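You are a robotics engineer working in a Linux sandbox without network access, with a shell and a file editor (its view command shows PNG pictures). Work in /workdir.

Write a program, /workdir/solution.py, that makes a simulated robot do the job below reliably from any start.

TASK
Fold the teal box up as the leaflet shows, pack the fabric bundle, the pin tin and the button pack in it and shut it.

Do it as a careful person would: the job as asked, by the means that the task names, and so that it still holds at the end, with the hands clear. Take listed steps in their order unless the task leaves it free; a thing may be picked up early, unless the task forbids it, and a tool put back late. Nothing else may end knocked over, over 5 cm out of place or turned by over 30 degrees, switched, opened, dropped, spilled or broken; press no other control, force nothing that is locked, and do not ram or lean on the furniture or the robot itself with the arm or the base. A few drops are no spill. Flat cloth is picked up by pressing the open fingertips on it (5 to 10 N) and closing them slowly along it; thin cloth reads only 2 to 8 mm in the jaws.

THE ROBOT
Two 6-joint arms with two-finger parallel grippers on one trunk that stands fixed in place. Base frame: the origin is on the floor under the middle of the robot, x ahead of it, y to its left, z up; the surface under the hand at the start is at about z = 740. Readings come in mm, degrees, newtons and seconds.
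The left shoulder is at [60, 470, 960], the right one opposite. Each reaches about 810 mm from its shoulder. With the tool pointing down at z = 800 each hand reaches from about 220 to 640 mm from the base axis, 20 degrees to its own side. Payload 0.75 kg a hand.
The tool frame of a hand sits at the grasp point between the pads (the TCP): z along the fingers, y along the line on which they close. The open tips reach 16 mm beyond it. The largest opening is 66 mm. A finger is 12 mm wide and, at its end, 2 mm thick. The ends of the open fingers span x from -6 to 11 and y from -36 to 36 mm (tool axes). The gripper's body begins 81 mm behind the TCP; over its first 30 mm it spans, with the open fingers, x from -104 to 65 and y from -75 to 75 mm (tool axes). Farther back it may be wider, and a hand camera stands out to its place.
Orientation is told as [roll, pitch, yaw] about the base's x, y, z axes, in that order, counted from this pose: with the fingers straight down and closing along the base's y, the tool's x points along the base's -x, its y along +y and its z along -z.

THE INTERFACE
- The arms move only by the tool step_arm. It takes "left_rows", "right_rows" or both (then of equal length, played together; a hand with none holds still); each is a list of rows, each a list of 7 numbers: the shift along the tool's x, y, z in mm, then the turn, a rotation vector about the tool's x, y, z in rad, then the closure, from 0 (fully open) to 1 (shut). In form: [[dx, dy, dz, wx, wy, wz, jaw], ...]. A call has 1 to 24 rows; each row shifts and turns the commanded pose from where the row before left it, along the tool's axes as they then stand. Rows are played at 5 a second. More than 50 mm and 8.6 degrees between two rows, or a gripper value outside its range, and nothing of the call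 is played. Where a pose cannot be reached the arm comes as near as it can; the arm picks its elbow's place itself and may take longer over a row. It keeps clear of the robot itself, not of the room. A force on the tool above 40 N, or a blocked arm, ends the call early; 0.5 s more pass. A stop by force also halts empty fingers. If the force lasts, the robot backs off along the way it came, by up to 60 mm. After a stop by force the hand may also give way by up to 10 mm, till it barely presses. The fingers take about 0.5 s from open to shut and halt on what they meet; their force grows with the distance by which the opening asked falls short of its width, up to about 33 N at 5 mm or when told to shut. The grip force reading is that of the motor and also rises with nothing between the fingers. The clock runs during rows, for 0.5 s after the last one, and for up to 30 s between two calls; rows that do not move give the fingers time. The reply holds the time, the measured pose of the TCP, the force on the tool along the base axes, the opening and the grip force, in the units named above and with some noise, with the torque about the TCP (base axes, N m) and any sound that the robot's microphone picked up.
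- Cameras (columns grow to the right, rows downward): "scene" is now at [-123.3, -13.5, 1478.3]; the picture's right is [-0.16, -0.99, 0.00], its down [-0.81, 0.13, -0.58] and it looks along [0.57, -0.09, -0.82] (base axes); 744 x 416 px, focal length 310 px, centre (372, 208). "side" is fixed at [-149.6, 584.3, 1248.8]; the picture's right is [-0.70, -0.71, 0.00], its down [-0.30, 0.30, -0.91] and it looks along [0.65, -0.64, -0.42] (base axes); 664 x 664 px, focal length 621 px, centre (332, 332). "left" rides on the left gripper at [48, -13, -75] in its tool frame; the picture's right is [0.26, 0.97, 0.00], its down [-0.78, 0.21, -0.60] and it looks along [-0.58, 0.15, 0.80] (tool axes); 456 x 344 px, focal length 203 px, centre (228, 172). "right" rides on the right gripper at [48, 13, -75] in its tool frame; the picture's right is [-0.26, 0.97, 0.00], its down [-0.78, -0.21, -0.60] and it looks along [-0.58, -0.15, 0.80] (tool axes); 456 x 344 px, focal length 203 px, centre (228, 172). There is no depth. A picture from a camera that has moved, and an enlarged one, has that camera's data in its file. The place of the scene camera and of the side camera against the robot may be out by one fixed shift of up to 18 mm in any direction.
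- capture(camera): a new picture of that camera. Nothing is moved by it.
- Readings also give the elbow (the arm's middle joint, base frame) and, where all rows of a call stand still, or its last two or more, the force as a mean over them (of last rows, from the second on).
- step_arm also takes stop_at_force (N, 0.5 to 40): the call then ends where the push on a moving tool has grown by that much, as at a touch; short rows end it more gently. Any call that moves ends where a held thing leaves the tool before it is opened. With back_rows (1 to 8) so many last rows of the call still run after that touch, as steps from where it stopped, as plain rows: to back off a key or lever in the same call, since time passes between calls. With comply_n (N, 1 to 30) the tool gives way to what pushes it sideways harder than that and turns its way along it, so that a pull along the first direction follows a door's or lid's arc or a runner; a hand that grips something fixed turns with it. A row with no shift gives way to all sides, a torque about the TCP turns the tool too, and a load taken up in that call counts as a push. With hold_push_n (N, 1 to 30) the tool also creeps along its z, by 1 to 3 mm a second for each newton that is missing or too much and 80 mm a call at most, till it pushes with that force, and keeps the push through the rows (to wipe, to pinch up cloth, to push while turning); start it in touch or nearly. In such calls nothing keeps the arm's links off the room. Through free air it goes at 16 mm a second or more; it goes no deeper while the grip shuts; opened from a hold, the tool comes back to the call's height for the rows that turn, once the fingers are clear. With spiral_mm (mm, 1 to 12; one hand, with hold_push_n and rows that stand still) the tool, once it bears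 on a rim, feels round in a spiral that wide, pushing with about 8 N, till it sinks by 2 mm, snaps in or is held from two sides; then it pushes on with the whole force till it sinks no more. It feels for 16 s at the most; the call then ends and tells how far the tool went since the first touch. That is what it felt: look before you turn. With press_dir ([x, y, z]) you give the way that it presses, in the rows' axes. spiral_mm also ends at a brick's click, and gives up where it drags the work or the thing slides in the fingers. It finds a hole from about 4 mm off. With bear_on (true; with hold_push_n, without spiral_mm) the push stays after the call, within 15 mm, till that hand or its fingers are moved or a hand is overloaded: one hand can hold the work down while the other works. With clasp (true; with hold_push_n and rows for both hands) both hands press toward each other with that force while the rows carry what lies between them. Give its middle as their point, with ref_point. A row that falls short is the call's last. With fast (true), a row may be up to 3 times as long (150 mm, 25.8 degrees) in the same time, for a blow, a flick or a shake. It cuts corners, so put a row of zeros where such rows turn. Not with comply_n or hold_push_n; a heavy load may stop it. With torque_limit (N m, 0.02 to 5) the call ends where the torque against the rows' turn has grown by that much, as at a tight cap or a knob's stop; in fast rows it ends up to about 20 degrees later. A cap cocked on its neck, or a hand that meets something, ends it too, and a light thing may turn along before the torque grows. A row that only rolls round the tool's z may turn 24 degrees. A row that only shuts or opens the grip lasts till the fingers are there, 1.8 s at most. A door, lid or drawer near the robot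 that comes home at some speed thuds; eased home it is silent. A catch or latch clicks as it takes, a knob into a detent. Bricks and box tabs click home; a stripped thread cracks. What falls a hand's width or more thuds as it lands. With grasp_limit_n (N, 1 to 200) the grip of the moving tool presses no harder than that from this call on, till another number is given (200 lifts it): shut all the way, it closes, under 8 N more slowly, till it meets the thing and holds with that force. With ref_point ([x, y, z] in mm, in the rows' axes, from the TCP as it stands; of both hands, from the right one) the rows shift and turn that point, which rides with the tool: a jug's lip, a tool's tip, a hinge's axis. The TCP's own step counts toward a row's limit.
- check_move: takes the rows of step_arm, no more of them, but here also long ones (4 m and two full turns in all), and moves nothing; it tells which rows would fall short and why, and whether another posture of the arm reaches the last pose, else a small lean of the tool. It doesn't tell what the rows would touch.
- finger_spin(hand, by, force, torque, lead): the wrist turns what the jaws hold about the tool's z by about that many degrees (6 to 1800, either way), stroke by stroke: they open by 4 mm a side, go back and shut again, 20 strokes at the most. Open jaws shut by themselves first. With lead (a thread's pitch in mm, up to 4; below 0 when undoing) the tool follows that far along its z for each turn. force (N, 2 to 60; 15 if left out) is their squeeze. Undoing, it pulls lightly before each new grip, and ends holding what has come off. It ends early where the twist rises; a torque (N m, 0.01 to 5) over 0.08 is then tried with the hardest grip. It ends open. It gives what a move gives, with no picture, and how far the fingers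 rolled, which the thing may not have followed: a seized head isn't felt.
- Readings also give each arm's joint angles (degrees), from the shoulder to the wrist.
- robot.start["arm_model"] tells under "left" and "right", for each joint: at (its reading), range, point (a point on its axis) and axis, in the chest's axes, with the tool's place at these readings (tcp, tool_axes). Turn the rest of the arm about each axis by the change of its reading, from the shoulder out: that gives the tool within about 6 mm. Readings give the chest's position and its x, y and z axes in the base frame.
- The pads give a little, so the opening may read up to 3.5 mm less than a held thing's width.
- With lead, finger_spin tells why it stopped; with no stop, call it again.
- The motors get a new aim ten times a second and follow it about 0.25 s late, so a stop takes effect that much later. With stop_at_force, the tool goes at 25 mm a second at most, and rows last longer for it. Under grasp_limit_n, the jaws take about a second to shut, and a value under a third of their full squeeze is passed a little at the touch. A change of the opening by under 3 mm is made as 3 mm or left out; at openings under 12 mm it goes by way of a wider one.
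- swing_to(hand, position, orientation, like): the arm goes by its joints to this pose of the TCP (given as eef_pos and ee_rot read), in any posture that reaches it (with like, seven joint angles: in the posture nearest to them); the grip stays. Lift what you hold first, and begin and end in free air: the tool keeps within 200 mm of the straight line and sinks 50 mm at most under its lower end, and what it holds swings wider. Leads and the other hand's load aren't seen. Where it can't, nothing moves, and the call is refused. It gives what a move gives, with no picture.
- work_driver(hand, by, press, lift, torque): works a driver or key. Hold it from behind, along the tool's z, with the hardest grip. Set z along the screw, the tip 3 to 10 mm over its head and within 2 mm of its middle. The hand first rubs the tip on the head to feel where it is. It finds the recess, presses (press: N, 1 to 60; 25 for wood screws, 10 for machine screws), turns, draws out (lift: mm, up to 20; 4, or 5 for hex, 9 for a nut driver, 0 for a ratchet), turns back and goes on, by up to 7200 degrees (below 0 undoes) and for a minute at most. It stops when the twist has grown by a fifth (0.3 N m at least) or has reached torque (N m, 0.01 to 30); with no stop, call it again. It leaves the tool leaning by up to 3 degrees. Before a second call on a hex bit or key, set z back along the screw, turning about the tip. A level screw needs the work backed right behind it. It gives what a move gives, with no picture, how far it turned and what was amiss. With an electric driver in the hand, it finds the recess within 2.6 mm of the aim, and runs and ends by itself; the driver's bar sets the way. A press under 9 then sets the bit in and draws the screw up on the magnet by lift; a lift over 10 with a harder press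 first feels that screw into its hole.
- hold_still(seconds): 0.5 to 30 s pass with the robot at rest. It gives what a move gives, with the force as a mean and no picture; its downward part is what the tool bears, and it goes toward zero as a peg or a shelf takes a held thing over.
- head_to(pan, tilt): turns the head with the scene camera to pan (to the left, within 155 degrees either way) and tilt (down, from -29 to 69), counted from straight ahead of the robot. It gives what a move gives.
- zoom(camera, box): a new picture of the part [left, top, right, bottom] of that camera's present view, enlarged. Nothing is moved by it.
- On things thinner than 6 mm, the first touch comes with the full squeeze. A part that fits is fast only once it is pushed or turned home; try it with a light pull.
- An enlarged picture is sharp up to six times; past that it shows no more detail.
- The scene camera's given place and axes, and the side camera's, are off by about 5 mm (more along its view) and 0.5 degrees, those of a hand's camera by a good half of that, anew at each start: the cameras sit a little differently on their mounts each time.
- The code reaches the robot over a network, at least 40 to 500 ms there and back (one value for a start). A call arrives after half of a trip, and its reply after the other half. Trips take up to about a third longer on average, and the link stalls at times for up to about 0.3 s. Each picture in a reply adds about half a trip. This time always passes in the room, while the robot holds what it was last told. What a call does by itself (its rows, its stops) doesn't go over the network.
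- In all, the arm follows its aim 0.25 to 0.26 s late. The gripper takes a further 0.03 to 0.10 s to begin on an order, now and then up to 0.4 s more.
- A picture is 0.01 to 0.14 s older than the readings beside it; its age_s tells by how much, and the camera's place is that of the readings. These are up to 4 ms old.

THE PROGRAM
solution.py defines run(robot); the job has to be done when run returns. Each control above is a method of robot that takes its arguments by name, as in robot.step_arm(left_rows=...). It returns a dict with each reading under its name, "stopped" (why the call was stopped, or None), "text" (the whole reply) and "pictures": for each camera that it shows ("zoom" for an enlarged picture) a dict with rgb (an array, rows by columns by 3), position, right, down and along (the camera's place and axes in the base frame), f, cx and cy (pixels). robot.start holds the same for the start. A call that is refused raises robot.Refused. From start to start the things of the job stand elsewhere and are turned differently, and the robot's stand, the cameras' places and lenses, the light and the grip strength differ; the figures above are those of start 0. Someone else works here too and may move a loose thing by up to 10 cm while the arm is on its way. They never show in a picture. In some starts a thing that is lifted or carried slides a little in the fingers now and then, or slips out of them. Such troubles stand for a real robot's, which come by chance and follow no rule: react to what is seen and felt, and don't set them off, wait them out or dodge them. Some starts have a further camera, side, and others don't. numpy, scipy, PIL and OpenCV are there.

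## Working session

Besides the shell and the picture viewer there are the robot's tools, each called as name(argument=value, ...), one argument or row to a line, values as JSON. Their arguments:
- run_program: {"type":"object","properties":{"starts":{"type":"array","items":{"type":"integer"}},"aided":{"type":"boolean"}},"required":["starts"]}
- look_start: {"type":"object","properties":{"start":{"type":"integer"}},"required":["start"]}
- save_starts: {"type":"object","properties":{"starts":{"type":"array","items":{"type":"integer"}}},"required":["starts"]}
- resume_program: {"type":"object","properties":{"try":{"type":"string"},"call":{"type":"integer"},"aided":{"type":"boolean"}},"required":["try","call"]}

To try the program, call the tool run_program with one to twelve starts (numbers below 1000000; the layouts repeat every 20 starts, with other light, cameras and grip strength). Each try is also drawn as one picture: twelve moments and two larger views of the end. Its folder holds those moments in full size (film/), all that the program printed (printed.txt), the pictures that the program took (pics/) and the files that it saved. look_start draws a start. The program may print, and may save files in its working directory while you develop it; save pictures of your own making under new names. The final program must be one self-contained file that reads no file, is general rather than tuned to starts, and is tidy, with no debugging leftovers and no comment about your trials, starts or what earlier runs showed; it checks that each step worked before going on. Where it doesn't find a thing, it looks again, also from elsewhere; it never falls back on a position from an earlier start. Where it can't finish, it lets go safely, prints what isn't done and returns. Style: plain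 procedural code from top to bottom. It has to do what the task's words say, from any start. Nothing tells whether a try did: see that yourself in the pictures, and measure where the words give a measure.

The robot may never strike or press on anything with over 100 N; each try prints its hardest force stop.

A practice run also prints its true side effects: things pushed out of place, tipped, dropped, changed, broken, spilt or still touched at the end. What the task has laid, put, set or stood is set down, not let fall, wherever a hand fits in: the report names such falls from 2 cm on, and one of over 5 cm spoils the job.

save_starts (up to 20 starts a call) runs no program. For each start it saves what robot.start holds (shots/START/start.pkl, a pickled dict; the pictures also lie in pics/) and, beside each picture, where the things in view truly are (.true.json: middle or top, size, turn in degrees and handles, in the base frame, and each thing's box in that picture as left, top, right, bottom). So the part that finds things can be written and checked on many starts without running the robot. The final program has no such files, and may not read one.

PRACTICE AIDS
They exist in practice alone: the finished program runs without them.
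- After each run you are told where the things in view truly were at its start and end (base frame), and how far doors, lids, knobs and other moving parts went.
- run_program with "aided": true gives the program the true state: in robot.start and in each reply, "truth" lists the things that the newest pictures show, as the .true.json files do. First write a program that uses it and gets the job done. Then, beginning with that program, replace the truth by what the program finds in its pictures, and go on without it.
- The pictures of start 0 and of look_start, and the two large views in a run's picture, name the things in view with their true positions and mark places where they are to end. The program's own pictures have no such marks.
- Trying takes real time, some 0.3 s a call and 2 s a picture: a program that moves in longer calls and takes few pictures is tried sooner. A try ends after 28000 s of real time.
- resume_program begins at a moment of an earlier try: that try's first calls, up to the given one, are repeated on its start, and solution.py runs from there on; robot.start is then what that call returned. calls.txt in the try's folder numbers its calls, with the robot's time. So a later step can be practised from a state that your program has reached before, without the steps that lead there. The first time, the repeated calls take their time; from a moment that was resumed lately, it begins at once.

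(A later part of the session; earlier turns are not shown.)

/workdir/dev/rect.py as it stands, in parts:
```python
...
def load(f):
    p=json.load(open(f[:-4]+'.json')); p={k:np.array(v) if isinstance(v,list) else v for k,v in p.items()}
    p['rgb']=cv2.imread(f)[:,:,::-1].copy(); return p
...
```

```bash
cd /workdir; cat dev/track.py dev/fold.py dev/dbg.py dev/e26.py
```

```text
# ---------------------------------------------------------------- the box as it is being folded

def mirrored(half):
    return half + [(-x, y) for x, y in reversed(half)]


# name: (panel it hangs on, a point of its crease, the way from the crease into the panel, outline), all on the flat blank
PANELS = {
    "floor": (None, None, None, mirrored([(81.5, -86.6), (81.5, 86.5)])),
    "front": ("floor", (0, -86.6), (0, -1), mirrored([(83, -137.8), (83, -86.6)])),
    "top": ("front", (0, -137.8), (0, -1), mirrored([(78.6, -144.4), (78.6, -137.8)])),
    "inner": ("top", (0, -144.4), (0, -1), mirrored([(75.7, -193), (78.3, -144.4)])),
    "back": ("floor", (0, 86.5), (0, 1), mirrored([(81.5, 86.5), (81.5, 137.4)])),
    "lid": ("back", (0, 137.4), (0, 1), mirrored([(77.2, 137.4), (77.2, 300.8)])),
    "flap": ("lid", (0, 300.8), (0, 1), mirrored([(72.3, 300.8), (60.7, 343.8)])),
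}
for sign, where in ((1, "near"), (-1, "far")):
    for name, parent, crease, way, corners in (
            ("side", "floor", (81.5, 0), (1, 0), [(81.5, -84), (132.5, -84), (132.5, 84), (81.5, 84)]),
            ("front ear", where + " side", (0, -83.2), (0, -1), [(85, -84), (85, -143), (120.3, -143), (130.3, -123), (130.3, -84)]),
            ("back ear", where + " side", (0, 83.2), (0, 1), [(85, 84), (130.3, 84), (130.3, 121.4), (120.3, 141.7), (85, 141.7)]),
            ("wing", "lid", (77.2, 0), (1, 0), [(77.2, 143.6), (91.8, 149), (111.8, 175), (120, 191.6), (120, 277.4), (77.2, 293.8)])):
        PANELS[f"{where} {name}"] = (parent, (sign * crease[0], crease[1]), (sign * way[0], way[1]), [(sign * x, y) for x, y in corners])


def panel_frame(name, angles):
    """Turn and shift that carry points of the flat blank to where the panel is, in the box's frame."""
    parent, crease, way, _ = PANELS[name]
    if parent is None:
        return np.eye(3), np.zeros(3)
    R, shift = panel_frame(parent, angles)
    crease = np.r_[crease, CARD / 2]
    fold = turn(np.radians(angles.get(name, 0.0)) * np.array([way[1], -way[0], 0]))
    return R @ fold, shift + R @ (crease - fold @ crease)


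def on_panel(name, angles, point):
    R, shift = panel_frame(name, angles)
    return np.asarray(point, float) @ R.T + shift

# ---------------------------------------------------------------- folding

SIDES = {1: "near", -1: "far"}
ENDS = {-1: "front", 1: "back"}
SIDE_HINGE = 81.5
WALL = 51.0
HOLD = 24.0


def on_box(*p):
    return state["box"][0] + state["box"][1] @ np.array(p, float)


def along_box(*v):
    return state["box"][1] @ np.array(v, float)


def tool_on_box(lean_x, lean_y, across):
    """Tool axes whose top leans toward the box's +x and +y by these angles; the fingers close along `across`."""
    return axes(along_box(-np.tan(np.radians(lean_x)), -np.tan(np.radians(lean_y)), -1), along_box(*across))


def lifted(station, by):
    return (station[0] + [0, 0, by], *station[1:3])


def hold_station(hand, x, y, lean=28, roll=0, gap=30):
    p = on_box(x, y, CARD)
    return p + [0, 0, 5 * sind(lean)], leaning(hand, p, lean, roll), gap


def hold_down(hand, station, force=HOLD):
    move(**{hand: [station, (*station, np.array([0, 0, -force]))]}, speed=8)


def let_up(hand, by=80):
    p, R = tip(hand)
    move(**{hand: [(p, R, state[hand]["gap"]), (p + [0, 0, by], R, state[hand]["gap"])]}, speed=25)


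def press_on(hand, most=14, within=1.5, tries=4):
    """Adds force until the fingertips reach their goal against a crease; False if they don't."""
    for _ in range(tries):
        if np.linalg.norm(tip(hand)[0] - goal(hand)[0]) < within:
            return True
        force = state[hand]["push"] + 0.9 * felt_force(hand)
        move(**{hand: [(*goal(hand)[:3], force * min(1, most / np.linalg.norm(force)))] * 2})
    return np.linalg.norm(tip(hand)[0] - goal(hand)[0]) < 2 * within


def finger_at(point, R, gap, outward, depth=0):
    """The station that has the inner face of the finger on the `outward` side at `point`, `depth` above its end."""
    side = np.sign(R[:, 1] @ outward)
    return point - side * R[:, 1] * (gap / 2 + 0.07 * depth) + depth * R[:, 2], R, gap


def facing(hand, p, R):
    """Of R and R rolled by half a turn, the one that keeps the wrist nearer to its middle."""
    both = [R, R @ rz(np.pi)]
    postures = [posture(hand, p, R) for R in both]
    return both[int(np.argmin([9 if q is None else abs(q[5]) for q in postures]))]


def pin_station(hand, x, y, lean_x, lean_y, across=None, z=CARD):
    return on_box(x, y, z + 1.5), tool_on_box(lean_x, lean_y, across or (1 if hand == "left" else -1, 0, 0)), 6


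def side_station(hand, side, angle, y, lean_y):
    """The outer finger against the side wall when that stands at `angle`."""
    R = tool_on_box(side * 10, lean_y, (-1, 0, 0))
    up = np.clip((angle - 70) / 20, 0, 1)
    point = on_box(*on_panel(SIDES[side] + " side", {SIDES[side] + " side": angle}, (side * (132.5 - 16 * up), y, 0)))
    push = along_box(-side * sind(max(angle, 60)), 0, cosd(max(angle, 60)))
    return (*finger_at(point, R, 30, along_box(side, 0, 0), 14 * (1 - up)), push)


def ear_station(hand, side, end, angle):
    """The outer finger low against an ear that is folded by `angle`."""
    ear = f"{SIDES[side]} {ENDS[end]} ear"
    R = tool_on_box(0 if end < 0 else 5, end * 22, (-1, 0, 0))
    point = on_box(*on_panel(ear, {SIDES[side] + " side": 86, ear: angle}, (side * 96, end * 125, 0)))
    point = point + along_box(0, end * 5 * min(angle / 20, 1), 0)
    return (*finger_at(point, R, 30, along_box(side, 0, 0)), along_box(-side * cosd(angle), -end * sind(angle), 0) * 0.5)


def fold_ear(hand, side, end):
    first = ear_station(hand, side, end, 0)
    wide = finger_at(on_box(side * 114, end * 124, 17), first[1], 54, along_box(side, 0, 0))
    move(**{hand: lifted(wide, 48)}, within=3)
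    move(**{hand: [wide, first] + [ear_station(hand, side, end, a) for a in (25, 50, 75, 100, 120, 138)]}, speed=7)
    note(robot.hold_still(seconds=5))
    move(**{hand: [ear_station(hand, side, end, a)[:3] for a in (105, 70)] + [lifted(ear_station(hand, side, end, 65), 60)]}, speed=15)
import pickle
np.set_printoptions(precision=1, suppress=True, linewidth=200)
CAL={13:{'right':([-0.82,0.11,0.07,3.3,3.66,-0.91],[14.62,-2.97,2.17],[-4.2,-1.8,0,0,0,0]),'left':([-0.22,0.08,-0.1,1.75,1.08,1.04],[0.87,-2.68,-1.63],[0.9,-2.3,-1.5,0,0,0])}}
def setcal(n):
    for h,(o,s,m) in CAL[n].items(): state[h].update(offset=np.radians(o),shift=np.array(s,float),mount=np.array(m,float))
def dproj(pic,P):
    d=np.array(P,float)-pic['position']; z=d@pic['along']
    return np.stack([pic['cx']+pic['f']*(d@pic['right'])/z,pic['cy']+pic['f']*(d@pic['down'])/z],-1)
TRUE={}
def snap(tag,P=None,half=130,cam='scene',names=None):
    P=state['box'][0] if P is None else P
    if cam in HANDS: r=robot.capture(camera=cam)
    else:
        if cam not in state.setdefault('dcam',{}):
            state['dcam'][cam]=robot.start['pictures'][cam] if cam in robot.start.get('pictures',{}) else robot.capture(camera=cam)['pictures'][cam]
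        pic=state['dcam'][cam]; u,v=dproj(pic,P); H,W=pic['rgb'].shape[:2]
        s=half*pic['f']/np.linalg.norm(np.array(P)-pic['position'])
        r=robot.zoom(camera=cam,box=[int(max(0,u-s*W/H)),int(max(0,v-s)),int(min(W,u+s*W/H)),int(min(H,v+s))])
    out=[]
    for t in r.get('truth',[]):
        TRUE[t['name']]=t
        if t['name']=='teal box': out.insert(0,f"box {t['centre']} y{t['yaw']} t{t['tilt']}")
        elif 'now' in t and abs(t['now'])>1: out.append(''.join(w[0] for w in t['name'].split()[2:]).upper()+f"={t['now']:.0f}")
    print(f"[{NC[0]}] {tag}:",*out)
    return r
def truebox():
    t=TRUE['teal box']; state['box']=(np.array([*t['centre'][:2],740.]),rz(np.radians(t['yaw'])))
def show(tag,*hs):
    c,B=state.get('box',(np.zeros(3),np.eye(3)))
    for h in hs or HANDS:
        p,R=tip(h); g=goal(h)
        print(f"[{NC[0]}] {tag} {h[0]} p={B.T@(p-c)} e={B.T@(p-g[0])} r={np.degrees(B.T@turn_of(R@g[1].T))} F={B.T@np.array(state['reply'][h+'_wrist_force'])} w={state['reply'][h+'_width']}/{state['reply'][h+'_grip_force']}", *[l for l in state['reply']['text'].split('\n') if 'sound' in l or 'click' in l or 'heard' in l])
NC=[0]
class Counting:
    def __init__(s,r): s.r=r; s.start=r.start; s.Refused=r.Refused
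    def __getattr__(s,k):
        f=getattr(s.r,k)
        def g(**kw):
            o=f(**kw); NC[0]+=1; return o
        return g
def checkpoint():
    pickle.dump({k:v for k,v in state.items() if k not in('outline',) and not k.startswith('_')},open(f'ck{NC[0]}.pkl','wb')); print('CHECKPOINT',NC[0])
def W(*p): return state['box'][0]+state['box'][1]@np.array(p,float)
def Dv(*p): return state['box'][1]@np.array(p,float)
def look(tag=''):
    snap(tag,half=200); truebox()
def sound(): print('   snd',[l[-80:] for l in state['reply']['text'].split('\n') if any(w in l.lower() for w in('sound','click','hear','micro'))],{k:v for k,v in state['reply'].items() if not k.startswith(('left','right','chest','head','t','pic','stop'))})
def ang(n): return TRUE['teal box '+n]['now']
def run(r):
    resume(r); look()
    move(right=rest_station('right'),swing=True,speed=45)
    grip=np.array([81.8,20,28.]); Rl=state['box'][1].T@tool_on_box(1,-22,(-1,0,0))
    def held(box,tilt,gap=0,F=(0,0,0)):
        T=rx(np.radians(tilt)); e=np.array([0,-88,0.])
        return (box[0]+box[1]@(e+T@(grip-e)),box[1]@T@Rl,gap,np.array(F,float))
    s=held(state['box'],0,40)
    move(left=lifted(goal('left'),20)); move(left=lifted(s,55),swing=True,within=1.5)
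    move(left=[s,held(state['box'],0,14)],speed=12,within=1)
    move(left=[held(state['box'],0)]*2); show('pinch','left'); look()
    new=blank_frame([400,25,np.radians(180)])
    move(left=held(new,0),speed=8,within=1.5); show('moved','left'); look('moved')
    move(left=held(new,14),speed=4,within=1.5); show('tilt','left'); snap('tilt',half=280); print(TRUE.get('teal box flap') or [k for k in TRUE])
    def L(b,l,lam=0,x=0,n=-1.5): return W(*on_panel('lid',{'back':b,'lid':lam},(x,137.4+l,1.5+n)))
    def u(p,lean,gap=60,F=(0,0,0)): return (*finger_at(p,tool_on_box(0,lean,(0,1,0)),gap,Dv(0,1,0)),Dv(*F))
    move(right=u(W(0,375,70),48),swing=True); move(right=[u(W(0,372,10),48),u(W(0,315,10),48)],speed=12)
    move(right=u(W(0,312,50),48),speed=8); show('under','right'); snap('under',half=280)
    move(left=held(new,0,F=(0,0,-6)),speed=4); look('down')
    move(right=[u(L(b,180,lam),lean) for b,lam,lean in((15,3,48),(35,6,48),(60,8,40),(80,9,35),(91,12,30))],speed=10); show('up','right'); snap('up',half=280)
    note(robot.hold_still(seconds=6))
    move(right=[u(L(b,180,lam),lean,66) for b,lam,lean in((70,6,35),(45,4,45),(25,2,55))],speed=10); snap('rel',half=280)
    move(right=u(L(25,250,2),55,66),speed=10); look('rest')
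    checkpoint()
```

```bash
cd /workdir; cat dev/fake.py; cat dev/geo.py; cat dev/g4.py; for f in e11 e12 e13 e14 e15 e16; do echo "#### $f"; cat dev/$f.py; done
```

```text
"""python3 dev/fake.py : dry run of solution.py's run() with perfect tracking; prints reach/singularity/clearance per move"""
import numpy as np, sys, traceback
from scipy.spatial import cKDTree
G={'__name__':'x'}; exec(open('/workdir/solution.py').read(),G); st=G['state']
def grid(*r): return np.stack(np.meshgrid(*[np.linspace(a,b,max(2,int(abs(b-a)/8)+1)) for a,b in r]),-1).reshape(-1,3)
BODY=np.vstack([grid((-32,28),(-75,75),(-97,-125)),grid((-110,-62),(-22,22),(-105,-150)),grid((-62,-30),(-12,12),(-110,-130)),grid((-30,30),(-32,32),(-125,-235))])
def cloud(h,q,gap):
    p,R=G['tip_pose'](h,q); pts=[BODY,grid((40,62),(-22,22),(-85,-110))]
    for s in np.arange(0,98,6):
        w=min(5+.37*s,29); a=gap/2+.07*s; b=gap/2+min(2+.45*s,29)
        for sg in(1,-1): pts.append(grid((-w,w),(sg*a,sg*b),(-s,-s)))
    P=p+np.vstack(pts)@R.T
    e,w,_,_=G['chain'](h,q); F=e+np.linspace(0,1,12)[:,None]*(w-e)
    return np.vstack([P]+[F+d*30 for d in np.r_[np.eye(3),-np.eye(3)]])
n=[0]
def play(tracks,**o):
    L=len(next(iter(tracks.values()))); m={h:[999,0,9999,0,999] for h in tracks}; dm=999
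    for k in range(L):
        for h,t in tracks.items():
            q,gap,push=t[k]; dq=np.degrees(np.abs(q-st[h]['goal']).max()); st[h].update(goal=q,q=q,gap=gap,push=push)
            p,R=G['tip_pose'](h,q); a=m[h]; a[0]=min(a[0],abs(np.degrees(q[4]))); a[1]=max(a[1],G['wrist_reach'](h,p,R)); a[3]=max(a[3],dq)
        if k%3==0 or k==L-1:
            C={h:cloud(h,st[h]['q'],st[h]['gap']) for h in G['HANDS']}
            dm=min(dm,cKDTree(C['left']).query(C['right'][::2])[0].min())
            for h in tracks:
                c=C[h]; m[h][2]=min(m[h][2],np.maximum(c[:,0]-180,c[:,2]-830).min()); m[h][4]=min(m[h][4],c[:len(BODY),2].min()-740)
    n[0]+=1+(L-1)//24
    f=[x for x in traceback.extract_stack() if x.filename=='<string>' and x.name not in('move','settle')]
    bad=dm<25 or any(a[0]<14 or a[1]>585 or a[2]<15 or a[3]>14 or a[4]<30 for a in m.values())
    if bad or '-v' in sys.argv: print('!' if bad else ' ',f[-1].name,f[-1].lineno,f'n{L} apart{dm:.0f}',*[f"| {h[0]} q4>{a[0]:.0f} reach{a[1]:.0f} plat{a[2]:.0f} dq{a[3]:.0f} body{a[4]:.0f} q={np.degrees(st[h]['q']).round().astype(int)}" for h,a in m.items()])
class Rb:
    start={}; Refused=Exception
    def __getattr__(s,k): return lambda **kw: st['reply']
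G['play']=play; G['FAKE']=True
for k in('snap','show','checkpoint','learn_friction','note','truebox','take','locate'): G[k]=lambda *a,**k:None
G['TRUE']=__import__('collections').defaultdict(lambda:{'now':20})
G['print']=lambda *a,**k:None
G['run'](Rb()); print('calls',n[0])
"""offline geometry helper: from geo import * (uses solution.py build)"""
import numpy as np, itertools
from scipy.spatial import cKDTree
exec(''.join(open(f'/workdir/dev/{p}.py').read() for p in('base','look','track','fold')))
np.set_printoptions(precision=1,suppress=True,linewidth=200)
for h in HANDS: state[h]=dict(offset=np.zeros(6),shift=np.zeros(3))
state['box']=blank_frame(SPOT)
def grid(*r): return np.stack(np.meshgrid(*[np.linspace(a,b,max(2,int(abs(b-a)/10)+1)) for a,b in r]),-1).reshape(-1,3)
BODY=np.vstack([grid((-32,28),(-75,75),(-97,-125)),grid((-110,-62),(-22,22),(-105,-150)),grid((-62,-30),(-12,12),(-110,-130)),grid((-30,30),(-32,32),(-125,-235)),grid((40,62),(-22,22),(-85,-110))])
def fingers(gap,s0=0):
    pts=[]
    for s in np.arange(s0,98,6):
        w=min(5+.37*s,29); a=gap/2+.07*s; b=gap/2+min(2+.45*s,29)
        for sg in(1,-1): pts.append(grid((-w,w),(sg*a,sg*b),(-s,-s)))
    return np.vstack(pts)
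def cloud(h,stn,s0=0,fing=True):
    p,R,gap=stn[:3]; q=posture(h,p,R)
    if q is None: return None,None
    e,w,_,_=chain(h,q); F=e+np.linspace(0,1,12)[:,None]*(w-e)
    return np.vstack([p+(np.vstack([BODY,fingers(gap,s0)]) if fing else BODY)@R.T]+[F+d*30 for d in np.r_[np.eye(3),-np.eye(3)]]),q
def boxcloud(angles,skip=()):
    out=[]
    for n,(_,_,_,poly) in PANELS.items():
        if n in skip: continue
        P=np.array(poly,float); g=np.stack(np.meshgrid(np.linspace(P[:,0].min(),P[:,0].max(),int(np.ptp(P[:,0])/5)+2),np.linspace(P[:,1].min(),P[:,1].max(),int(np.ptp(P[:,1])/5)+2)),-1).reshape(-1,2)
        g=g[[cv2.pointPolygonTest(P.astype("f4"),(float(a),float(b)),True)>-1 for a,b in g]]
        out.append(on_panel(n,angles,np.c_[g,np.full(len(g),1.5)]))
    return state['box'][0]+np.vstack(out)@state['box'][1].T
def dist(A,B): return (A if isinstance(A,cKDTree) else cKDTree(A)).query(B)[0].min()
def plat(c): return np.maximum(c[:,0]-180,c[:,2]-830).min()
def info(h,stn):
    c,q=cloud(h,stn)
    return 'UNREACH %.0f'%wrist_reach(h,*stn[:2]) if q is None else f"q={np.degrees(q).round().astype(int)} reach{wrist_reach(h,*stn[:2]):.0f} plat{plat(c):.0f} body{c[:len(BODY),2].min()-740:.0f}"
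def best_hold(holder,hand,stations,boxes,xs,ys,leans=(15,22,30),rolls=(-135,-90,-45,0,45,90,135),gap=30,top=5):
    A=cKDTree(np.vstack([cloud(hand,s)[0] for s in stations])); Bx=cKDTree(np.vstack([boxcloud(a,('floor',)) for a in boxes])); res=[]
    for x,y,l,r in itertools.product(xs,ys,leans,rolls):
        s=hold_station(holder,x,y,l,r,gap); c,q=cloud(holder,s,8)
        if q is None or abs(q[4])<.3 or wrist_reach(holder,*s[:2])>580: continue
        d1,d2=dist(A,c),dist(Bx,c[c[:,2]>755]); res.append((min(d1/2,d2*1.3),x,y,l,r,round(d1),round(d2),round(np.degrees(q[4]))))
    for r in sorted(res,reverse=True)[:top]: print('  hold x,y,lean,roll',r[1:5],'apart,box,q4',r[5:])
def best_pin(holder,hand,stations,boxes,xs,ys,lxs=(-15,0,15,30),lys=(10,20,30,45,60),top=4,z=CARD,skip=('floor',)):
    A=cKDTree(np.vstack([cloud(hand,s)[0] for s in stations])); Bx=cKDTree(np.vstack([boxcloud(a,skip) for a in boxes])); res=[]
    sg=1 if holder=='right' else -1
    for x,y,lx,ly,ac,fl in itertools.product(xs,ys,lxs,lys,((1,0,0),(0,1,0)),(0,1)):
        p=on_box(x,y,z+1.5); R=tool_on_box(lx,sg*ly,ac)@rz(np.pi*fl); c,q=cloud(holder,(p,R,6),8)
        if q is None or abs(q[4])<.28 or abs(q[5])>2.6 or wrist_reach(holder,p,R)>578 or plat(c)<18 or c[:len(BODY),2].min()<755: continue
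        d1,d2=dist(A,c),dist(Bx,c[c[:,2]>752+z]); res.append((min(d1/2,d2*1.3,22)-(abs(lx)+ly)/40,x,y,lx,sg*ly,ac,fl,round(d1),round(d2),round(np.degrees(q[4])),round(np.degrees(q[5]))))
    for r in sorted(res,reverse=True)[:top]: print('  pin x,y,lx,ly,across,flip',r[1:7],'apart,box,q4,q5',r[7:])
import sys; sys.path.insert(0,'/workdir/dev')
from geo import *
def P(X,fw,wt,iw,rr): return on_box(*on_panel('inner',{'front':fw,'top':wt,'inner':iw},(X,-144.4-rr,0)))
for X,llx in((-30,0),(-45,0),(-45,-10),(45,10),(40,0)):
    def f(p,lean,gap): return finger_at(p,tool_on_box(llx,-lean,(0,-1,0)),gap,along_box(0,1,0))
    S=[f(P(X,90,75,20,18),18,66),f(P(X,90,90,45,30),8,38),f(P(X,90,90,80,36),0,12)]
    print(X,llx,[info('left',s) for s in S])
    A=cKDTree(np.vstack([cloud('left',s)[0] for s in S])); res=[]
    for x,lx,ly,ac in itertools.product((45,60,70) if X<0 else(-45,-60,-70),(0,10,20,30) if X<0 else (0,-10,-20),(15,25,35,45),((1,0,0),(-1,0,0),(0,1,0),(0,-1,0))):
        s=(on_box(x,-82,55),tool_on_box(lx,ly,ac),6); c,q=cloud('right',s,8)
        if q is None or abs(q[4])<.28 or abs(q[5])>2.7 or wrist_reach('right',*s[:2])>578 or plat(c)<18: continue
        res.append((round(dist(A,c)),x,lx,ly,ac,np.degrees(q[3:]).round()))
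    for ly in(15,25,35,45):
        for r in sorted([r for r in res if r[3]==ly],key=lambda r:-r[0])[:2]: print('   ',r)
#### e11
def pin_side(side,y):
    hand = "right" if side > 0 else "left"
    p = on_box(side * 90, y, CARD+1.5)
    return p, facing(hand, p, tool_on_box(side * 8, side * (8 if side > 0 else 28), (1, 0, 0))), 6

def tilt(side,Y,lx,ly,start,Hs,top,depth):
    hand,other=('right','left') if side>0 else ('left','right'); gap=50
    R=facing(hand,on_box(side*132,Y,0),tool_on_box(side*lx,ly,(1,0,0)))
    e=np.array([163+51*cosd(start),51*sind(start)]); L=np.linalg.norm(e); t0=np.degrees(np.arctan2(e[1],e[0]))
    def f(th,H=0,T=0,out=0,dz=0,D=0):
        o,u=Dv(side*cosd(th+t0),0,sind(th+t0)),Dv(-side*sind(th+t0),0,cosd(th+t0))
        return (*finger_at(W(-side*81.5,Y,dz+(0.4+5*sind(abs(ly)) if not depth else 0))+(L+out)*o,R,gap,Dv(side,0,0),depth),T*u-H*o-[0,0,D])
    pin=pin_side(-side,Y)
    move(**{other:lifted(pin,50),hand:f(0,out=10,dz=50)},swing=True)
    move(**{other:lifted(pin,8),hand:f(0,out=10,dz=8)},within=1)
    hold_down(other,pin,18); show('pin',other)
    D=0 if depth else 4
    move(**{hand:f(0,out=10,D=D)},speed=4); show('down',hand)
    move(**{hand:[f(0,H=Hs/2,D=D),f(0,H=Hs,D=D/2)]},speed=2); show('push',hand); snap('',half=200)
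    move(**{hand:f(3,H=Hs,T=0.5)},speed=1.5); show('3',hand); snap('',half=200)
    move(**{hand:f(15,H=Hs,T=1.5)},speed=3); show('15',hand); snap('',half=200)
    move(**{hand:f(top,H=Hs,T=2)},speed=4); show('top'); snap('',half=200)
    move(**{hand:f(top-15,H=Hs/2,T=0)},speed=6); show('back',hand); snap('',half=200)
    move(**{hand:[f(2,H=1,T=0),f(2,out=12),f(2,out=12,dz=60)]},speed=8); let_up(other); snap('end',half=200)

def run(r):
    resume(r)
    tilt(1,0,12,0,0,5,36,0)
    a=TRUE['teal box left side']['now']
    if a>5:
        truebox(); tilt(-1,-20,12,-25,a,3,40,min(12,51*sind(a)-3))
    checkpoint()
#### e12
def run(r):
    resume(r); snap('',half=200); truebox()
    side=-1; hand,other='left','right'; Y=-20; gap=30
    R=facing(hand,on_box(side*132,Y,0),tool_on_box(side*10,-28,(1,0,0)))
    def f(th,T=0):
        o,u=Dv(side*cosd(th),0,sind(th)),Dv(-side*sind(th),0,cosd(th))
        k=np.clip((th-70)/20,0,1); a=max(th,60)
        return (*finger_at(W(side*81.5,Y,1.5)+(51-16*k)*o-1.5*u,R,gap,Dv(side,0,0),14*(1-k)),T*Dv(-side*sind(a),0,cosd(a)))
    p=W(50,Y+15,4.5); pin=(p,facing(other,p,tool_on_box(15,22,(1,0,0))),6)
    move(**{other:lifted(pin,50),hand:lifted(f(15),50)},swing=True)
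    move(**{other:lifted(pin,8),hand:f(22)},within=1)
    move(**{other:[pin,(*pin,Dv(side*1,0,-12))]},speed=8)
    last=33
    for th,hold in ((90,0),(90,0),(90,20),(120,0),(120,20),(150,0),(150,20),(170,20)):
        move(**{hand:[f(a,1) for a in np.linspace(last,th,5)]},speed=6); show(f'th{th}',hand); snap('',half=200)
        if hold: note(robot.hold_still(seconds=hold)); show('held',hand); snap('',half=200)
        last=max(30,th-80)
        move(**{hand:[f(a) for a in np.linspace(th,last,4)[1:]]},speed=10); snap('rel',half=200)
        if hold: note(robot.hold_still(seconds=10)); snap('wait',half=200)
    move(**{hand:lifted(f(last),60)}); let_up(other); snap('end',half=200)
    checkpoint()
#### e13
def look(tag=''):
    snap(tag,half=200); truebox()
def apart(*hs):
    move(**{h:lifted((*tip(h),state[h]['gap']),60) for h in hs})
def run(r):
    resume(r); look()
    pin=pin_station('left',-35,-30,0,-30)
    S=lambda a: side_station('right',1,a,10,15)
    s0=S(9)[:3]; s0=(s0[0]+Dv(8,0,0)+[0,0,7],*s0[1:])
    move(left=lifted(pin,70),right=lifted(s0,70),swing=True)
    move(left=lifted(pin,8),right=lifted(s0,6),within=1)
    move(left=[pin,(*pin,Dv(1,0,-15))],right=(*s0,np.array([0,0,-1.])),speed=6); show('down','right')
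    move(right=[(s0[0]-Dv(12,0,0),*s0[1:],Dv(-1.5,0,0)),S(25),S(45)],speed=3); show('45','right'); snap('',half=200)
    move(right=[S(a) for a in(70,90,115,140,150)],speed=6); show('150','right'); snap('',half=200)
    note(robot.hold_still(seconds=8))
    move(right=[S(110)[:3],lifted(S(85),70)],speed=15); let_up('left'); look('near')
    checkpoint()
    for end in(-1,1):
        hand,other=('left','right') if end<0 else('right','left')
        pin=pin_station('right',0,55,0,20) if end<0 else pin_station('left',0,-30,0,-25)
        for side in(1,-1):
            E=lambda a: ear_station(hand,side,end,a)
            e0=E(-12)[:3]
            if side>0:
                move(**{other:lifted(pin,80),hand:lifted(e0,80)},swing=True)
                move(**{other:lifted(pin,8),hand:lifted(e0,55)},within=2)
                hold_down(other,pin,16)
            else: move(**{hand:lifted(e0,65)})
            move(**{hand:e0},within=1.5,speed=15)
            move(**{hand:[E(a) for a in(0,20,40)]},speed=4); show('40',hand); snap('',half=200)
            move(**{hand:[E(a) for a in(65,90,115,140)]},speed=6); show('140',hand); snap('',half=200)
            note(robot.hold_still(seconds=5))
            move(**{hand:[E(105)[:3],E(70)[:3],lifted(E(65),70)]},speed=15); snap('ear',half=200)
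        let_up(other); look('ears')
    checkpoint()
#### e14
def look(tag=''):
    snap(tag,half=200); truebox()
def run(r):
    resume(r); look()
    for end in(1,-1):
        hand,other=('left','right') if end<0 else('right','left')
        pin=pin_station('right',0,55,0,20) if end<0 else pin_station('left',0,-30,0,-25)
        move(**{other:lifted(pin,80),hand:lifted(ear_station(hand,1,end,0),80)},swing=True)
        move(**{other:lifted(pin,8)},within=2)
        hold_down(other,pin,16)
        for side in(1,-1):
            fold_ear(hand,side,end); snap('ear',half=200)
        if end>0: let_up(other); look('ears')
    look(); checkpoint()
    R=tool_on_box(0,-12,(0,1,0)); gap=50
    def f(th,H=0,T=0,out=0,dz=0,D=0):
        o,u=Dv(0,-cosd(th),sind(th)),Dv(0,sind(th),cosd(th))
        return (*finger_at(W(0,-86.6,0.4+dz)+(106.4+out)*o,R,gap,Dv(0,-1,0)),T*u-H*o-[0,0,D])
    move(left=f(0,out=10,dz=60),swing=True)
    move(left=f(0,out=10,dz=8),within=1)
    move(left=f(0,out=10,D=3),speed=4); show('down','left')
    move(left=[f(0,H=1.5,D=3),f(0,H=3,D=1.5)],speed=2); show('push','left'); snap('',half=200)
    move(left=f(6,H=3,T=0.5),speed=2); show('6','left'); snap('',half=200)
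    move(left=f(20,H=3,T=1),speed=3); show('20','left'); snap('',half=200)
    move(left=f(40,H=2,T=1),speed=4); show('40','left'); snap('',half=200)
    move(left=[f(25,H=1),f(25,out=20)],speed=6); snap('rel',half=200)
    checkpoint()
#### e15
def look(tag=''):
    snap(tag,half=200); truebox()
def run(r):
    resume(r); look()
    R=tool_on_box(0,-14,(0,1,0)); gap=50
    def f(th,H=0,T=0,out=0,dz=0,D=0,jaw=gap):
        o,u=Dv(0,-cosd(th),sind(th)),Dv(0,sind(th),cosd(th))
        return (*finger_at(W(0,-86.6,0.4+dz)+(106.4+out)*o,R,gap,Dv(0,-1,0))[:2],jaw,T*u-H*o-[0,0,D])
    move(left=f(0,out=10,dz=60),right=(*goal('right')[:3],Dv(0,-3,-22)),swing=False)
    move(left=f(0,out=10,dz=8),within=1)
    move(left=f(0,out=10,D=3),speed=4)
    move(left=[f(0,H=1.5,D=3),f(0,H=2,D=1.5)],speed=2); show('push','left')
    state['left']['gap']=0
    move(left=[f(0,H=4,D=1,jaw=0)]*3,grasp_limit_n=8); show('grip','left'); snap('',half=200)
    move(left=f(6,H=4,T=0.5,jaw=0),speed=2); show('6','left'); snap('',half=200)
    move(left=f(18,H=4,T=1,jaw=0),speed=3); show('18','left'); snap('',half=200)
    move(left=f(30,H=4,T=1,jaw=0),speed=3); show('30','left'); snap('',half=200)
    move(left=f(45,H=2,T=1,jaw=0),speed=4); show('45','left'); snap('',half=200)
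    state['left']['gap']=66
    move(left=[f(30,jaw=66),f(20,out=15,jaw=66)],speed=6,grasp_limit_n=200); snap('rel',half=200)
    checkpoint()
#### e16
def look(tag=''):
    snap(tag,half=200); truebox()
def sound(): print('   ',[l[-80:] for l in state['reply']['text'].split('\n') if any(w in l.lower() for w in('sound','click','hear','micro'))],[k for k in state['reply'] if not k.startswith(('left','right','chest','head','t','pic','stop'))])
def run(r):
    resume(r); look()
    def P(fw,wt,iw,rr=28): return W(*on_panel('inner',{'front':fw,'top':wt,'inner':iw},(0,-144.4-rr,0)))
    def f(p,lean,gap,finger=-1,F=(0,0)): return (*finger_at(p,tool_on_box(0,-lean,(0,-1,0)),gap,Dv(0,finger,0)),Dv(0,*F))
    move(left=lifted(goal("left"),70)); move(left=f(W(0,-204,90),24,50),swing=True); move(left=f(W(0,-204,8),24,50),within=1)
    move(left=f(W(0,-202,2),24,50,F=(0,-1)),speed=4)
    move(left=[f(W(0,-186,2),24,50),f(W(0,-174,10),24,50,F=(.5,.5)),f(P(10,25,10),24,50,F=(.5,.5))],speed=3)
    move(left=[f(P(30,20,10),24,50,F=(.5,.5)),f(P(60,20,10),24,50,F=(.7,0)),f(P(88,20,10),24,50,F=(.7,0))],speed=6); snap('up',half=200)
    move(left=[f(P(60,20,10)+[0,0,10],24,50),f(W(0,-150,150),24,66),f(W(0,-170,135),24,66,1),f(W(0,-150,85),24,66,1)],speed=20); let_up('right',70); look('free')
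    Rr=tool_on_box(0,20,(-1,0,0))
    for side in(-1,1):
        Rr=tool_on_box(6*(side<0),20,(-1,0,0))
        move(right=(W(side*86,30,75),Rr,50),within=2)
        move(right=[(W(side*86,30,28),Rr,50),(W(side*82,30,28),Rr,24),(W(side*79,30,28),Rr,0),(W(side*79,30,28),Rr,0,np.array([0,0,-8.*(side>0)]))],speed=10,grasp_limit_n=15); show('pinch','right'); snap('',half=200)
        if side<0: move(right=[(W(side*82,30,28),Rr,40),(W(side*82,30,75),Rr,40)])
    checkpoint()
    move(left=[f(P(70,12,5,36),24,66,1,F=(.5,0)),f(P(90,20,10,36),24,66,1,F=(1,0))],speed=5); show('90','left'); snap('',half=200)
    move(left=[f(P(90,40,15,36),22,66,1,F=(1,-.5)),f(P(90,60,20,36),18,66,1,F=(0,-1))],speed=4); show('over','left'); snap('',half=200)
    def g(wt,iw,lean,clear=3):
        p=P(90,wt,iw,38); y=(state['box'][1].T@(p-state['box'][0]))[1]
        return f(p,lean,(y+88+clear)/cosd(lean),1,F=(0,-1))
    move(left=[g(75,25,14,10),g(85,40,10)],speed=3); show('35','left'); snap('',half=200)
    move(left=[g(90,55,5),g(90,75,0,1)],speed=3); show('75','left'); snap('',half=200); sound()
    R=tool_on_box(0,0,(0,-1,0))
    if abs(tip('left')[0][2]-goal('left')[0][2])<8:
        move(left=[(W(0,-83.3,14),R,0)]*3,grasp_limit_n=12); show('squeeze','left'); sound(); snap('',half=200)
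    move(left=[(tip('left')[0],R,40),(W(0,-83.3,100),R,40)],grasp_limit_n=200); snap('rel',half=200)
    checkpoint()
```

```bash
cd /workdir; for f in e19 e23 e25; do echo "#### $f"; cat dev/$f.py; done; ls runs | tail -5; ls runs/039*/ runs/039*/pics | head -50; ls start0 start0/pics
```

```text
#### e19
def run(r):
    resume(r); look()
    def P(fw,wt,iw,rr=28): return W(*on_panel('inner',{'front':fw,'top':wt,'inner':iw},(0,-144.4-rr,0)))
    def f(p,lean,gap,finger=-1,F=(0,0)): return (*finger_at(p,tool_on_box(0,-lean,(0,-1,0)),gap,Dv(0,finger,0)),Dv(0,*F))
    move(left=lifted(goal("left"),80))
    for side in (1,-1):
        S=lambda a: side_station('left',side,a,-45,-22)
        wide=finger_at(W(side*104,-45,35),S(90)[1],44,Dv(side,0,0))
        move(left=lifted(wide,50),swing=side>0,within=3)
        move(left=[wide,S(90),S(97),S(97)],speed=8); show('nudge','left'); snap('',half=200)
        move(left=[wide,lifted(wide,50)],speed=20)
    move(left=f(W(0,-204,90),24,50),swing=True); move(left=f(W(0,-204,8),24,50),within=1)
    move(left=f(W(0,-202,2),24,50,F=(0,-1)),speed=4)
    move(left=[f(W(0,-186,2),24,50),f(W(0,-174,10),24,50,F=(.5,.5)),f(P(10,25,10),24,50,F=(.5,.5))],speed=3)
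    move(left=[f(P(30,20,10),24,50,F=(.5,.5)),f(P(60,20,10),24,50,F=(.7,0)),f(P(89,25,8),24,50,F=(.7,0))],speed=6); snap('up',half=200)
    note(robot.hold_still(seconds=4))
    move(left=[f(P(60,20,10)+[0,0,10],24,50),f(W(0,-170,130),24,66),f(W(0,-190,125),24,66,1),f(W(0,-180,55),24,66,1)],speed=20); let_up('right',80); look('free')
    Rr=tool_on_box(0,6,(-1,0,0))
    move(right=[(W(0,89,80),Rr,66),(W(0,89,58),Rr,66)],within=1)
    move(right=[(W(0,89,50),Rr,66),(W(0,89,42),Rr,53,Dv(0,0,-3)),(W(0,89,42),Rr,53,Dv(0,-.6,-12))],speed=3); show('ears','right'); look()
    checkpoint()
    rr=18
    move(left=[f(P(45,13,5,rr),24,66,1,F=(.5,0)),f(P(62,15,5,rr),24,66,1,F=(.7,0)),f(P(80,18,6,rr),24,66,1,F=(1,0)),f(P(90,25,8,rr),24,66,1,F=(1.2,-.3))],speed=5); show('90','left'); snap('',half=200)
    move(left=[f(P(90,45,10,rr),22,66,1,F=(1,-1)),f(P(90,65,12,rr),20,66,1,F=(.5,-1.5))],speed=3); show('65','left'); snap('',half=200)
    move(left=[f(P(90,88,15,rr+2),16,66,1,F=(0,-2))],speed=3); show('88','left'); snap('',half=200)
    def g(wt,iw,lean,rr,clear=3):
        p=P(90,wt,iw,rr); y=(state['box'][1].T@(p-state['box'][0]))[1]
        return f(p,lean,(y+88+clear)/cosd(lean),1,F=(0,-1))
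    move(left=[g(90,30,12,24,14),g(90,45,8,30,5)],speed=3); show('45','left'); snap('',half=200)
    move(left=[g(90,60,4,34),g(90,75,0,36,1)],speed=3); show('75','left'); snap('',half=200); sound()
    R=tool_on_box(0,0,(0,-1,0))
    if abs(tip('left')[0][2]-goal('left')[0][2])<8:
        move(left=[(W(0,-83.3,15),R,0)]*2+[(W(0,-83.3,12),R,0)]*2,grasp_limit_n=20); show('squeeze','left'); sound(); snap('',half=200)
    move(left=[(tip('left')[0],R,40),(W(0,-83.3,100),R,40)],grasp_limit_n=200); snap('rel',half=200)
    checkpoint()
#### e23
def run(r):
    resume(r)
    move(right=[goal('right')]*4); look()
    def s(x,y,z,lx,ly,roll,gap,F=(0,0,0)):
        ac=(-cosd(roll),-sind(roll),0)
        return (*finger_at(W(x,y,z),tool_on_box(lx,ly,ac),gap,-Dv(*ac)),Dv(*F))
    A=lambda x,y,z,gap,F=(0,0,0): s(x,y,z,-28,-24,0,gap,F)
    move(left=lifted(goal('left'),45)); move(left=A(-42,-185,125,66),swing=True); move(left=A(-42,-172,56,66),within=2)
    move(left=[A(-42,-140,58,66,(0,.5,0)),A(-42,-110,71,66,(0,.7,0)),A(-42,-80,71,66,(0,1.2,-.3))],speed=5); show('90','left'); snap('',half=200)
    move(left=[A(-40,-70,68,66,(0,1,-1)),A(-35,-68,66,52,(1,1,-1)),A(-35,-68,66,52,(1,1,-1))],speed=3); show('side','left'); snap('',half=200)
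    move(left=[A(-35,-62,60,52,(1,.5,-2)),A(-35,-60,51,52,(1,0,-2.5))],speed=3); show('top','left'); snap('',half=200)
    move(left=[A(-35,-58,44,52,(1,0,-2))],speed=3); show('35','left'); snap('',half=200)
    checkpoint()
    F=(0,0,-2)
    move(left=[s(-38,-58,43,-24,-22,10,66,F),s(-44,-58,42,-18,-18,45,66,F),s(-44,-58,41,-8,-12,90,56,F)],speed=5); show('rolled','left'); snap('',half=200)
    move(left=[s(-44,-58,34,-6,-8,90,34,F),s(-44,-62,24,-6,-4,90,28,F),s(-44,-69,17,-6,0,90,20,F)],speed=3); show('75','left'); snap('',half=200); sound()
    R=tool_on_box(-6,0,(0,-1,0))
    if abs(tip('left')[0][2]-goal('left')[0][2])<8:
        move(left=[(W(-44,-83.3,15),R,0)]*2+[(W(-44,-83.3,12),R,0)]*3,grasp_limit_n=20); show('squeeze','left'); sound(); snap('',half=200)
    move(left=[(tip('left')[0],R,40),(W(-44,-83.3,100),R,40)],grasp_limit_n=200); snap('rel',half=200)
    checkpoint()
#### e25
def run(r):
    resume(r); look()
    def s(x,y,z,lx,ly,roll,gap,F=(0,0,0)):
        ac=(-cosd(roll),-sind(roll),0)
        return (*finger_at(W(x,y,z),tool_on_box(lx,ly,ac),gap,-Dv(*ac)),Dv(*F))
    F=(0,0,-1.5)
    move(left=[s(-38,-60,56,-28,-24,0,66,F),s(-38,-60,54,-24,-22,10,66,F),s(-44,-60,54,-18,-18,45,66,F),s(-44,-60,52,-8,-12,90,56,F)],speed=5); look('rolled')
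    move(left=[s(-44,-57,42,-6,-10,90,44,F),s(-44,-56,34,-6,-6,90,36,F),s(-44,-56,20,-6,-2,90,34,F),s(-44,-56,6,-6,0,90,33,(0,0,-1))],speed=4); show('floor','left'); snap('',half=200)
    R=tool_on_box(-6,0,(0,-1,0))
    move(left=[s(-44,-64,6,-6,0,90,25),s(-44,-72,6,-6,0,90,17)],speed=2); show('80','left'); snap('',half=200); sound()
    move(left=[(W(-44,-83.3,6),R,0)]*4,grasp_limit_n=10); show('squeeze','left'); sound(); look('sq')
    checkpoint()
    p,Rr=tip('right')
    move(right=[(p,Rr,0),(p,Rr,30),(p,Rr,30),(p+[0,0,60],Rr,30)],grasp_limit_n=200,speed=20)
    top=(W(66,-82,55),tool_on_box(22,16,(1,0,0)),2)
    move(right=(W(85,10,100),top[1],2),swing=True); look('off'); top=(W(66,-82,55),*top[1:])
    move(right=[lifted(top,30),lifted(top,10)],within=1); show('above','right')
    move(right=[top,(*top,Dv(0,0,-8))],speed=3); show('8N','right'); sound(); snap('',half=200)
    move(right=[(*top,Dv(0,0,-20))]*2,speed=3); show('20N','right'); sound(); snap('',half=200)
    checkpoint()
    let_up('right',60)
    move(left=[(tip('left')[0],R,0),(tip('left')[0],R,40),(W(-44,-83.3,100),R,40)],grasp_limit_n=200); snap('rel',half=200)
    checkpoint()
035_start7
036_start7
037_start7
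038_start7
039_start7
runs/039_start7/:
calls.txt
ck313.pkl
ck326.pkl
ck329.pkl
film
film.png
pics
printed.txt
solution.py

runs/039_start7/pics:
355_zoom.json
355_zoom.png
356_scene.json
356_scene.png
357_zoom.json
357_zoom.png
359_zoom.json
359_zoom.png
361_zoom.json
361_zoom.png
364_zoom.json
364_zoom.png
366_zoom.json
366_zoom.png
370_zoom.json
370_zoom.png
378_zoom.json
378_zoom.png
380_zoom.json
380_zoom.png
383_zoom.json
383_zoom.png
start0:
pics

start0/pics:
000_left.json
000_left.png
000_right.json
000_right.png
000_scene.json
000_scene.png
000_side.json
000_side.png
```

View /workdir/runs/039_start7/film.png

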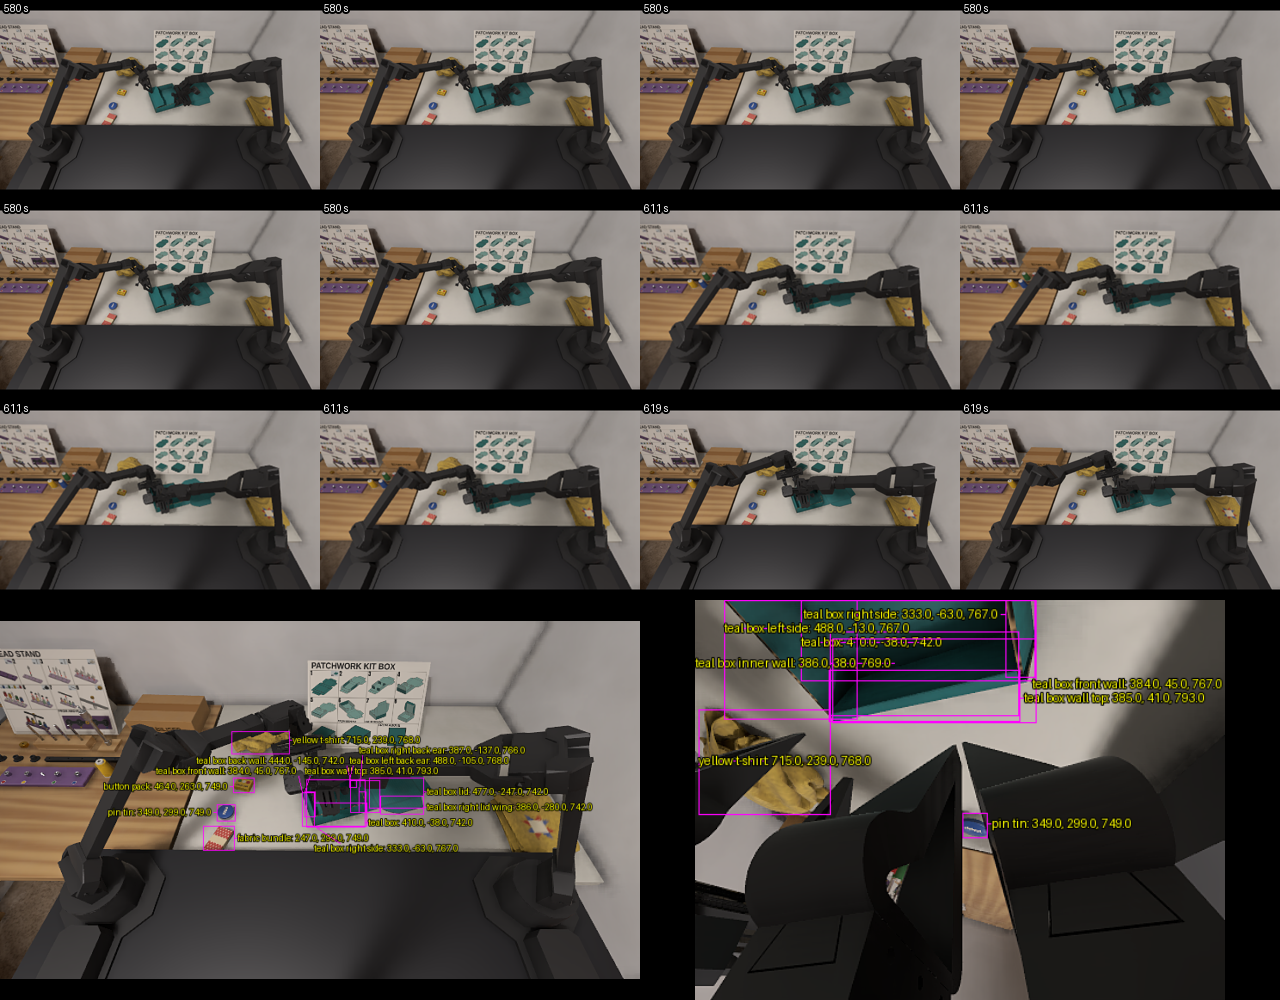

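```bash
cd /workdir; cat runs/039_start7/printed.txt | tail -30; ls pics | head; python3 -c "
import json
d=json.load(open('shots/7/pics/000_scene.true.json'))
for t in d if isinstance(d,list) else d['things']: print(t)
" | cut -c1-260
```

```text
[304] : box [411.0, -31.0, 741.0] y-161.0 t0 RS=91 RBE=82 WT=70 IW=9 FW=90 LS=92 LBE=81 RLW=1 LLW=1
[306] rolled: box [416.0, -34.0, 741.0] y-163.0 t0 WT=75 RS=90 RBE=82 IW=13 FW=87 RFE=90 LS=87 LBE=81 RLW=1
[307] floor l p=[-45.4 -75.2   4.5] e=[-1.4 -2.7 -1.5] r=[-0.5 -0.2  0. ] F=[ 10.1 -22.6   8.9] w=32.5/3.2
[308] : box [414.0, -31.0, 742.0] y-162.0 t0 RS=90 RBE=82 IW=56 FW=90 WT=97 LS=90 LBE=81 RLW=1 LLW=1
[310] 80 l p=[-46.3 -82.5   6.6] e=[-2.3 -2.   0.6] r=[-0.1  0.1  0.2] F=[-10.6  10.8  -6.8] w=15.5/6.3
[311] : box [415.0, -33.0, 742.0] y-162.0 t1 RS=91 RBE=82 FW=89 IW=101 WT=72 LS=89 RFE=90 LBE=81 RLW=1
   snd [] {}
[312] squeeze l p=[-45.  -83.4   8.5] e=[-1.  -0.1  2.5] r=[0.1 0.1 0.2] F=[-12.4  19.4  -0.5] w=15.0/8.8
   snd [] {}
[313] sq: box [415.0, -32.0, 744.0] y-162.0 t1 RS=92 RBE=82 FW=89 IW=101 WT=72 LS=89 RFE=90 LBE=81 RLW=1
CHECKPOINT 313
[317] off: box [412.0, -36.0, 745.0] y-162.0 t1 FW=90 IW=109 WT=71 RS=91 LS=88 RBE=82 LBE=81 RLW=1 LLW=1
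[322] above r p=[ 64.5 -81.   66.4] e=[-1.5  1.   1.4] r=[0.5 0.5 0.6] F=[-2.2 -1.5  0. ] w=2.5/0.1
[323] 8N r p=[ 65.7 -81.2  58.6] e=[-0.3  0.8  3.6] r=[ 0.1 -0.2 -0.3] F=[-3.7 -2.2  7.6] w=2.0/0.0
   snd [] {}
[324] : box [411.0, -37.0, 745.0] y-163.0 t3 FW=90 IW=108 WT=72 LS=88 RS=91 LBE=81 RBE=82 LLW=1 RLW=1
[325] 20N r p=[ 67.2 -79.5  57.6] e=[1.2 2.5 2.6] r=[ 0.4 -0.7 -0.9] F=[-9.6 -9.4 20.1] w=1.0/0.0 heard: click, click
   snd ['heard: click, click'] {'heard': 'click, click'}
[326] : box [411.0, -38.0, 746.0] y-162.0 t3 FW=90 IW=101 WT=80 LS=89 RS=91 LBE=81 RBE=82 RLW=1 LLW=1
CHECKPOINT 326
[329] rel: box [410.0, -38.0, 742.0] y-162.0 t0 WT=80 IW=99 FW=90 LS=89 RS=91 LBE=81 RBE=82 RLW=1 LLW=1
CHECKPOINT 329
m.png
{'name': 'teal box', 'centre': [336.0, -103.0, 741.0], 'size': [163.0, 173.0, 3.0], 'yaw': -126.0, 'tilt': 0, 'foot_top_z': [740.0, 743.0], 'box': [357, 128, 442, 199]}
{'name': 'fabric bundle', 'centre': [247.0, 299.0, 749.0], 'size': [85.0, 50.0, 18.0], 'yaw': 159.0, 'tilt': 0, 'foot_top_z': [740.0, 758.0], 'box': [228, 179, 262, 206]}
{'name': 'teal box inside', 'top': [337.0, -104.0, 743.0], 'size': [136.0, 136.0], 'yaw': -126.0}
{'name': 'pin tin', 'centre': [349.0, 299.0, 749.0], 'size': [51.0, 51.0, 18.0], 'yaw': 171.0, 'tilt': 0, 'foot_top_z': [740.0, 758.0], 'box': [239, 153, 261, 172]}
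{'name': 'button pack', 'centre': [464.0, 263.0, 749.0], 'size': [55.0, 40.0, 18.0], 'yaw': 75.0, 'tilt': 0, 'foot_top_z': [740.0, 758.0], 'box': [256, 119, 280, 137]}
{'name': 'teal box front wall', 'centre': [245.0, -37.0, 741.0], 'moves': 'turns', 'axis': [0.59, 0.81, 0.0], 'pivot': [266.0, -52.0, 741.0], 'now': -0.0, 'shut_open': [90.0, 0.0], 'box': [345, 171, 405, 200]}
{'name': 'teal box left front ear', 'centre': [308.0, 50.0, 741.0], 'handles': [[284.0, 55.0, 741.0]], 'moves': 'turns', 'axis': [0.59, 0.81, 0.0], 'pivot': [332.0, 33.0, 741.0], 'now': -0.0, 'shut_open': [90.0, 0.0], 'box': [332, 162, 356, 186]}
{'name': 'teal box wall top', 'centre': [222.0, -20.0, 741.0], 'moves': 'turns', 'axis': [0.59, 0.81, 0.0], 'pivot': [225.0, -22.0, 741.0], 'now': -0.0, 'shut_open': [90.0, 0.0], 'box': [345, 185, 371, 200]}
{'name': 'teal box inner wall', 'centre': [199.0, -3.0, 741.0], 'handles': [[185.0, 7.0, 741.0]], 'moves': 'turns', 'axis': [0.59, 0.81, 0.0], 'pivot': [219.0, -18.0, 741.0], 'now': -0.0, 'shut_open': [90.0, 0.0], 'box': [335, 187, 366, 201]}
{'name': 'teal box left side', 'centre': [399.0, -17.0, 741.0], 'moves': 'turns', 'axis': [0.81, -0.59, 0.0], 'pivot': [384.0, -37.0, 741.0], 'now': -0.0, 'shut_open': [90.0, 0.0], 'box': [342, 122, 390, 170]}
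{'name': 'teal box right front ear', 'centre': [182.0, -123.0, 741.0], 'handles': [[166.0, -106.0, 741.0]], 'moves': 'turns', 'axis': [0.59, 0.81, 0.0], 'pivot': [205.0, -141.0, 741.0], 'now': -0.0, 'shut_open': [90.0, 0.0]}
{'name': 'teal box right side', 'centre': [272.0, -190.0, 741.0], 'moves': 'turns', 'axis': [-0.81, 0.59, 0.0], 'pivot': [287.0, -169.0, 741.0], 'now': -0.0, 'shut_open': [90.0, 0.0], 'box': [412, 155, 457, 198]}
{'name': 'teal box back wall', 'centre': [426.0, -169.0, 741.0], 'moves': 'turns', 'axis': [-0.59, -0.81, 0.0], 'pivot': [405.0, -154.0, 741.0], 'now': -0.0, 'shut_open': [90.0, 0.0], 'box': [392, 117, 450, 154]}
{'name': 'teal box left back ear', 'centre': [489.0, -83.0, 741.0], 'handles': [[501.0, -104.0, 741.0]], 'moves': 'turns', 'axis': [-0.59, -0.81, 0.0], 'pivot': [466.0, -65.0, 741.0], 'now': 0.0, 'shut_open': [90.0, 0.0], 'box': [376, 110, 400, 128]}
{'name': 'thread cone', 'centre': [595.0, 615.0, 771.0], 'size': [42.0, 40.0, 62.0], 'yaw': -90.0, 'tilt': 0, 'foot_top_z': [740.0, 802.0], 'box': [139, 81, 164, 105]}
{'name': 'teal box right back ear', 'centre': [362.0, -255.0, 741.0], 'handles': [[383.0, -265.0, 741.0]], 'moves': 'turns', 'axis': [-0.59, -0.81, 0.0], 'pivot': [339.0, -239.0, 741.0], 'now': 0.0, 'shut_open': [90.0, 0.0], 'box': [442, 142, 463, 163]}
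```

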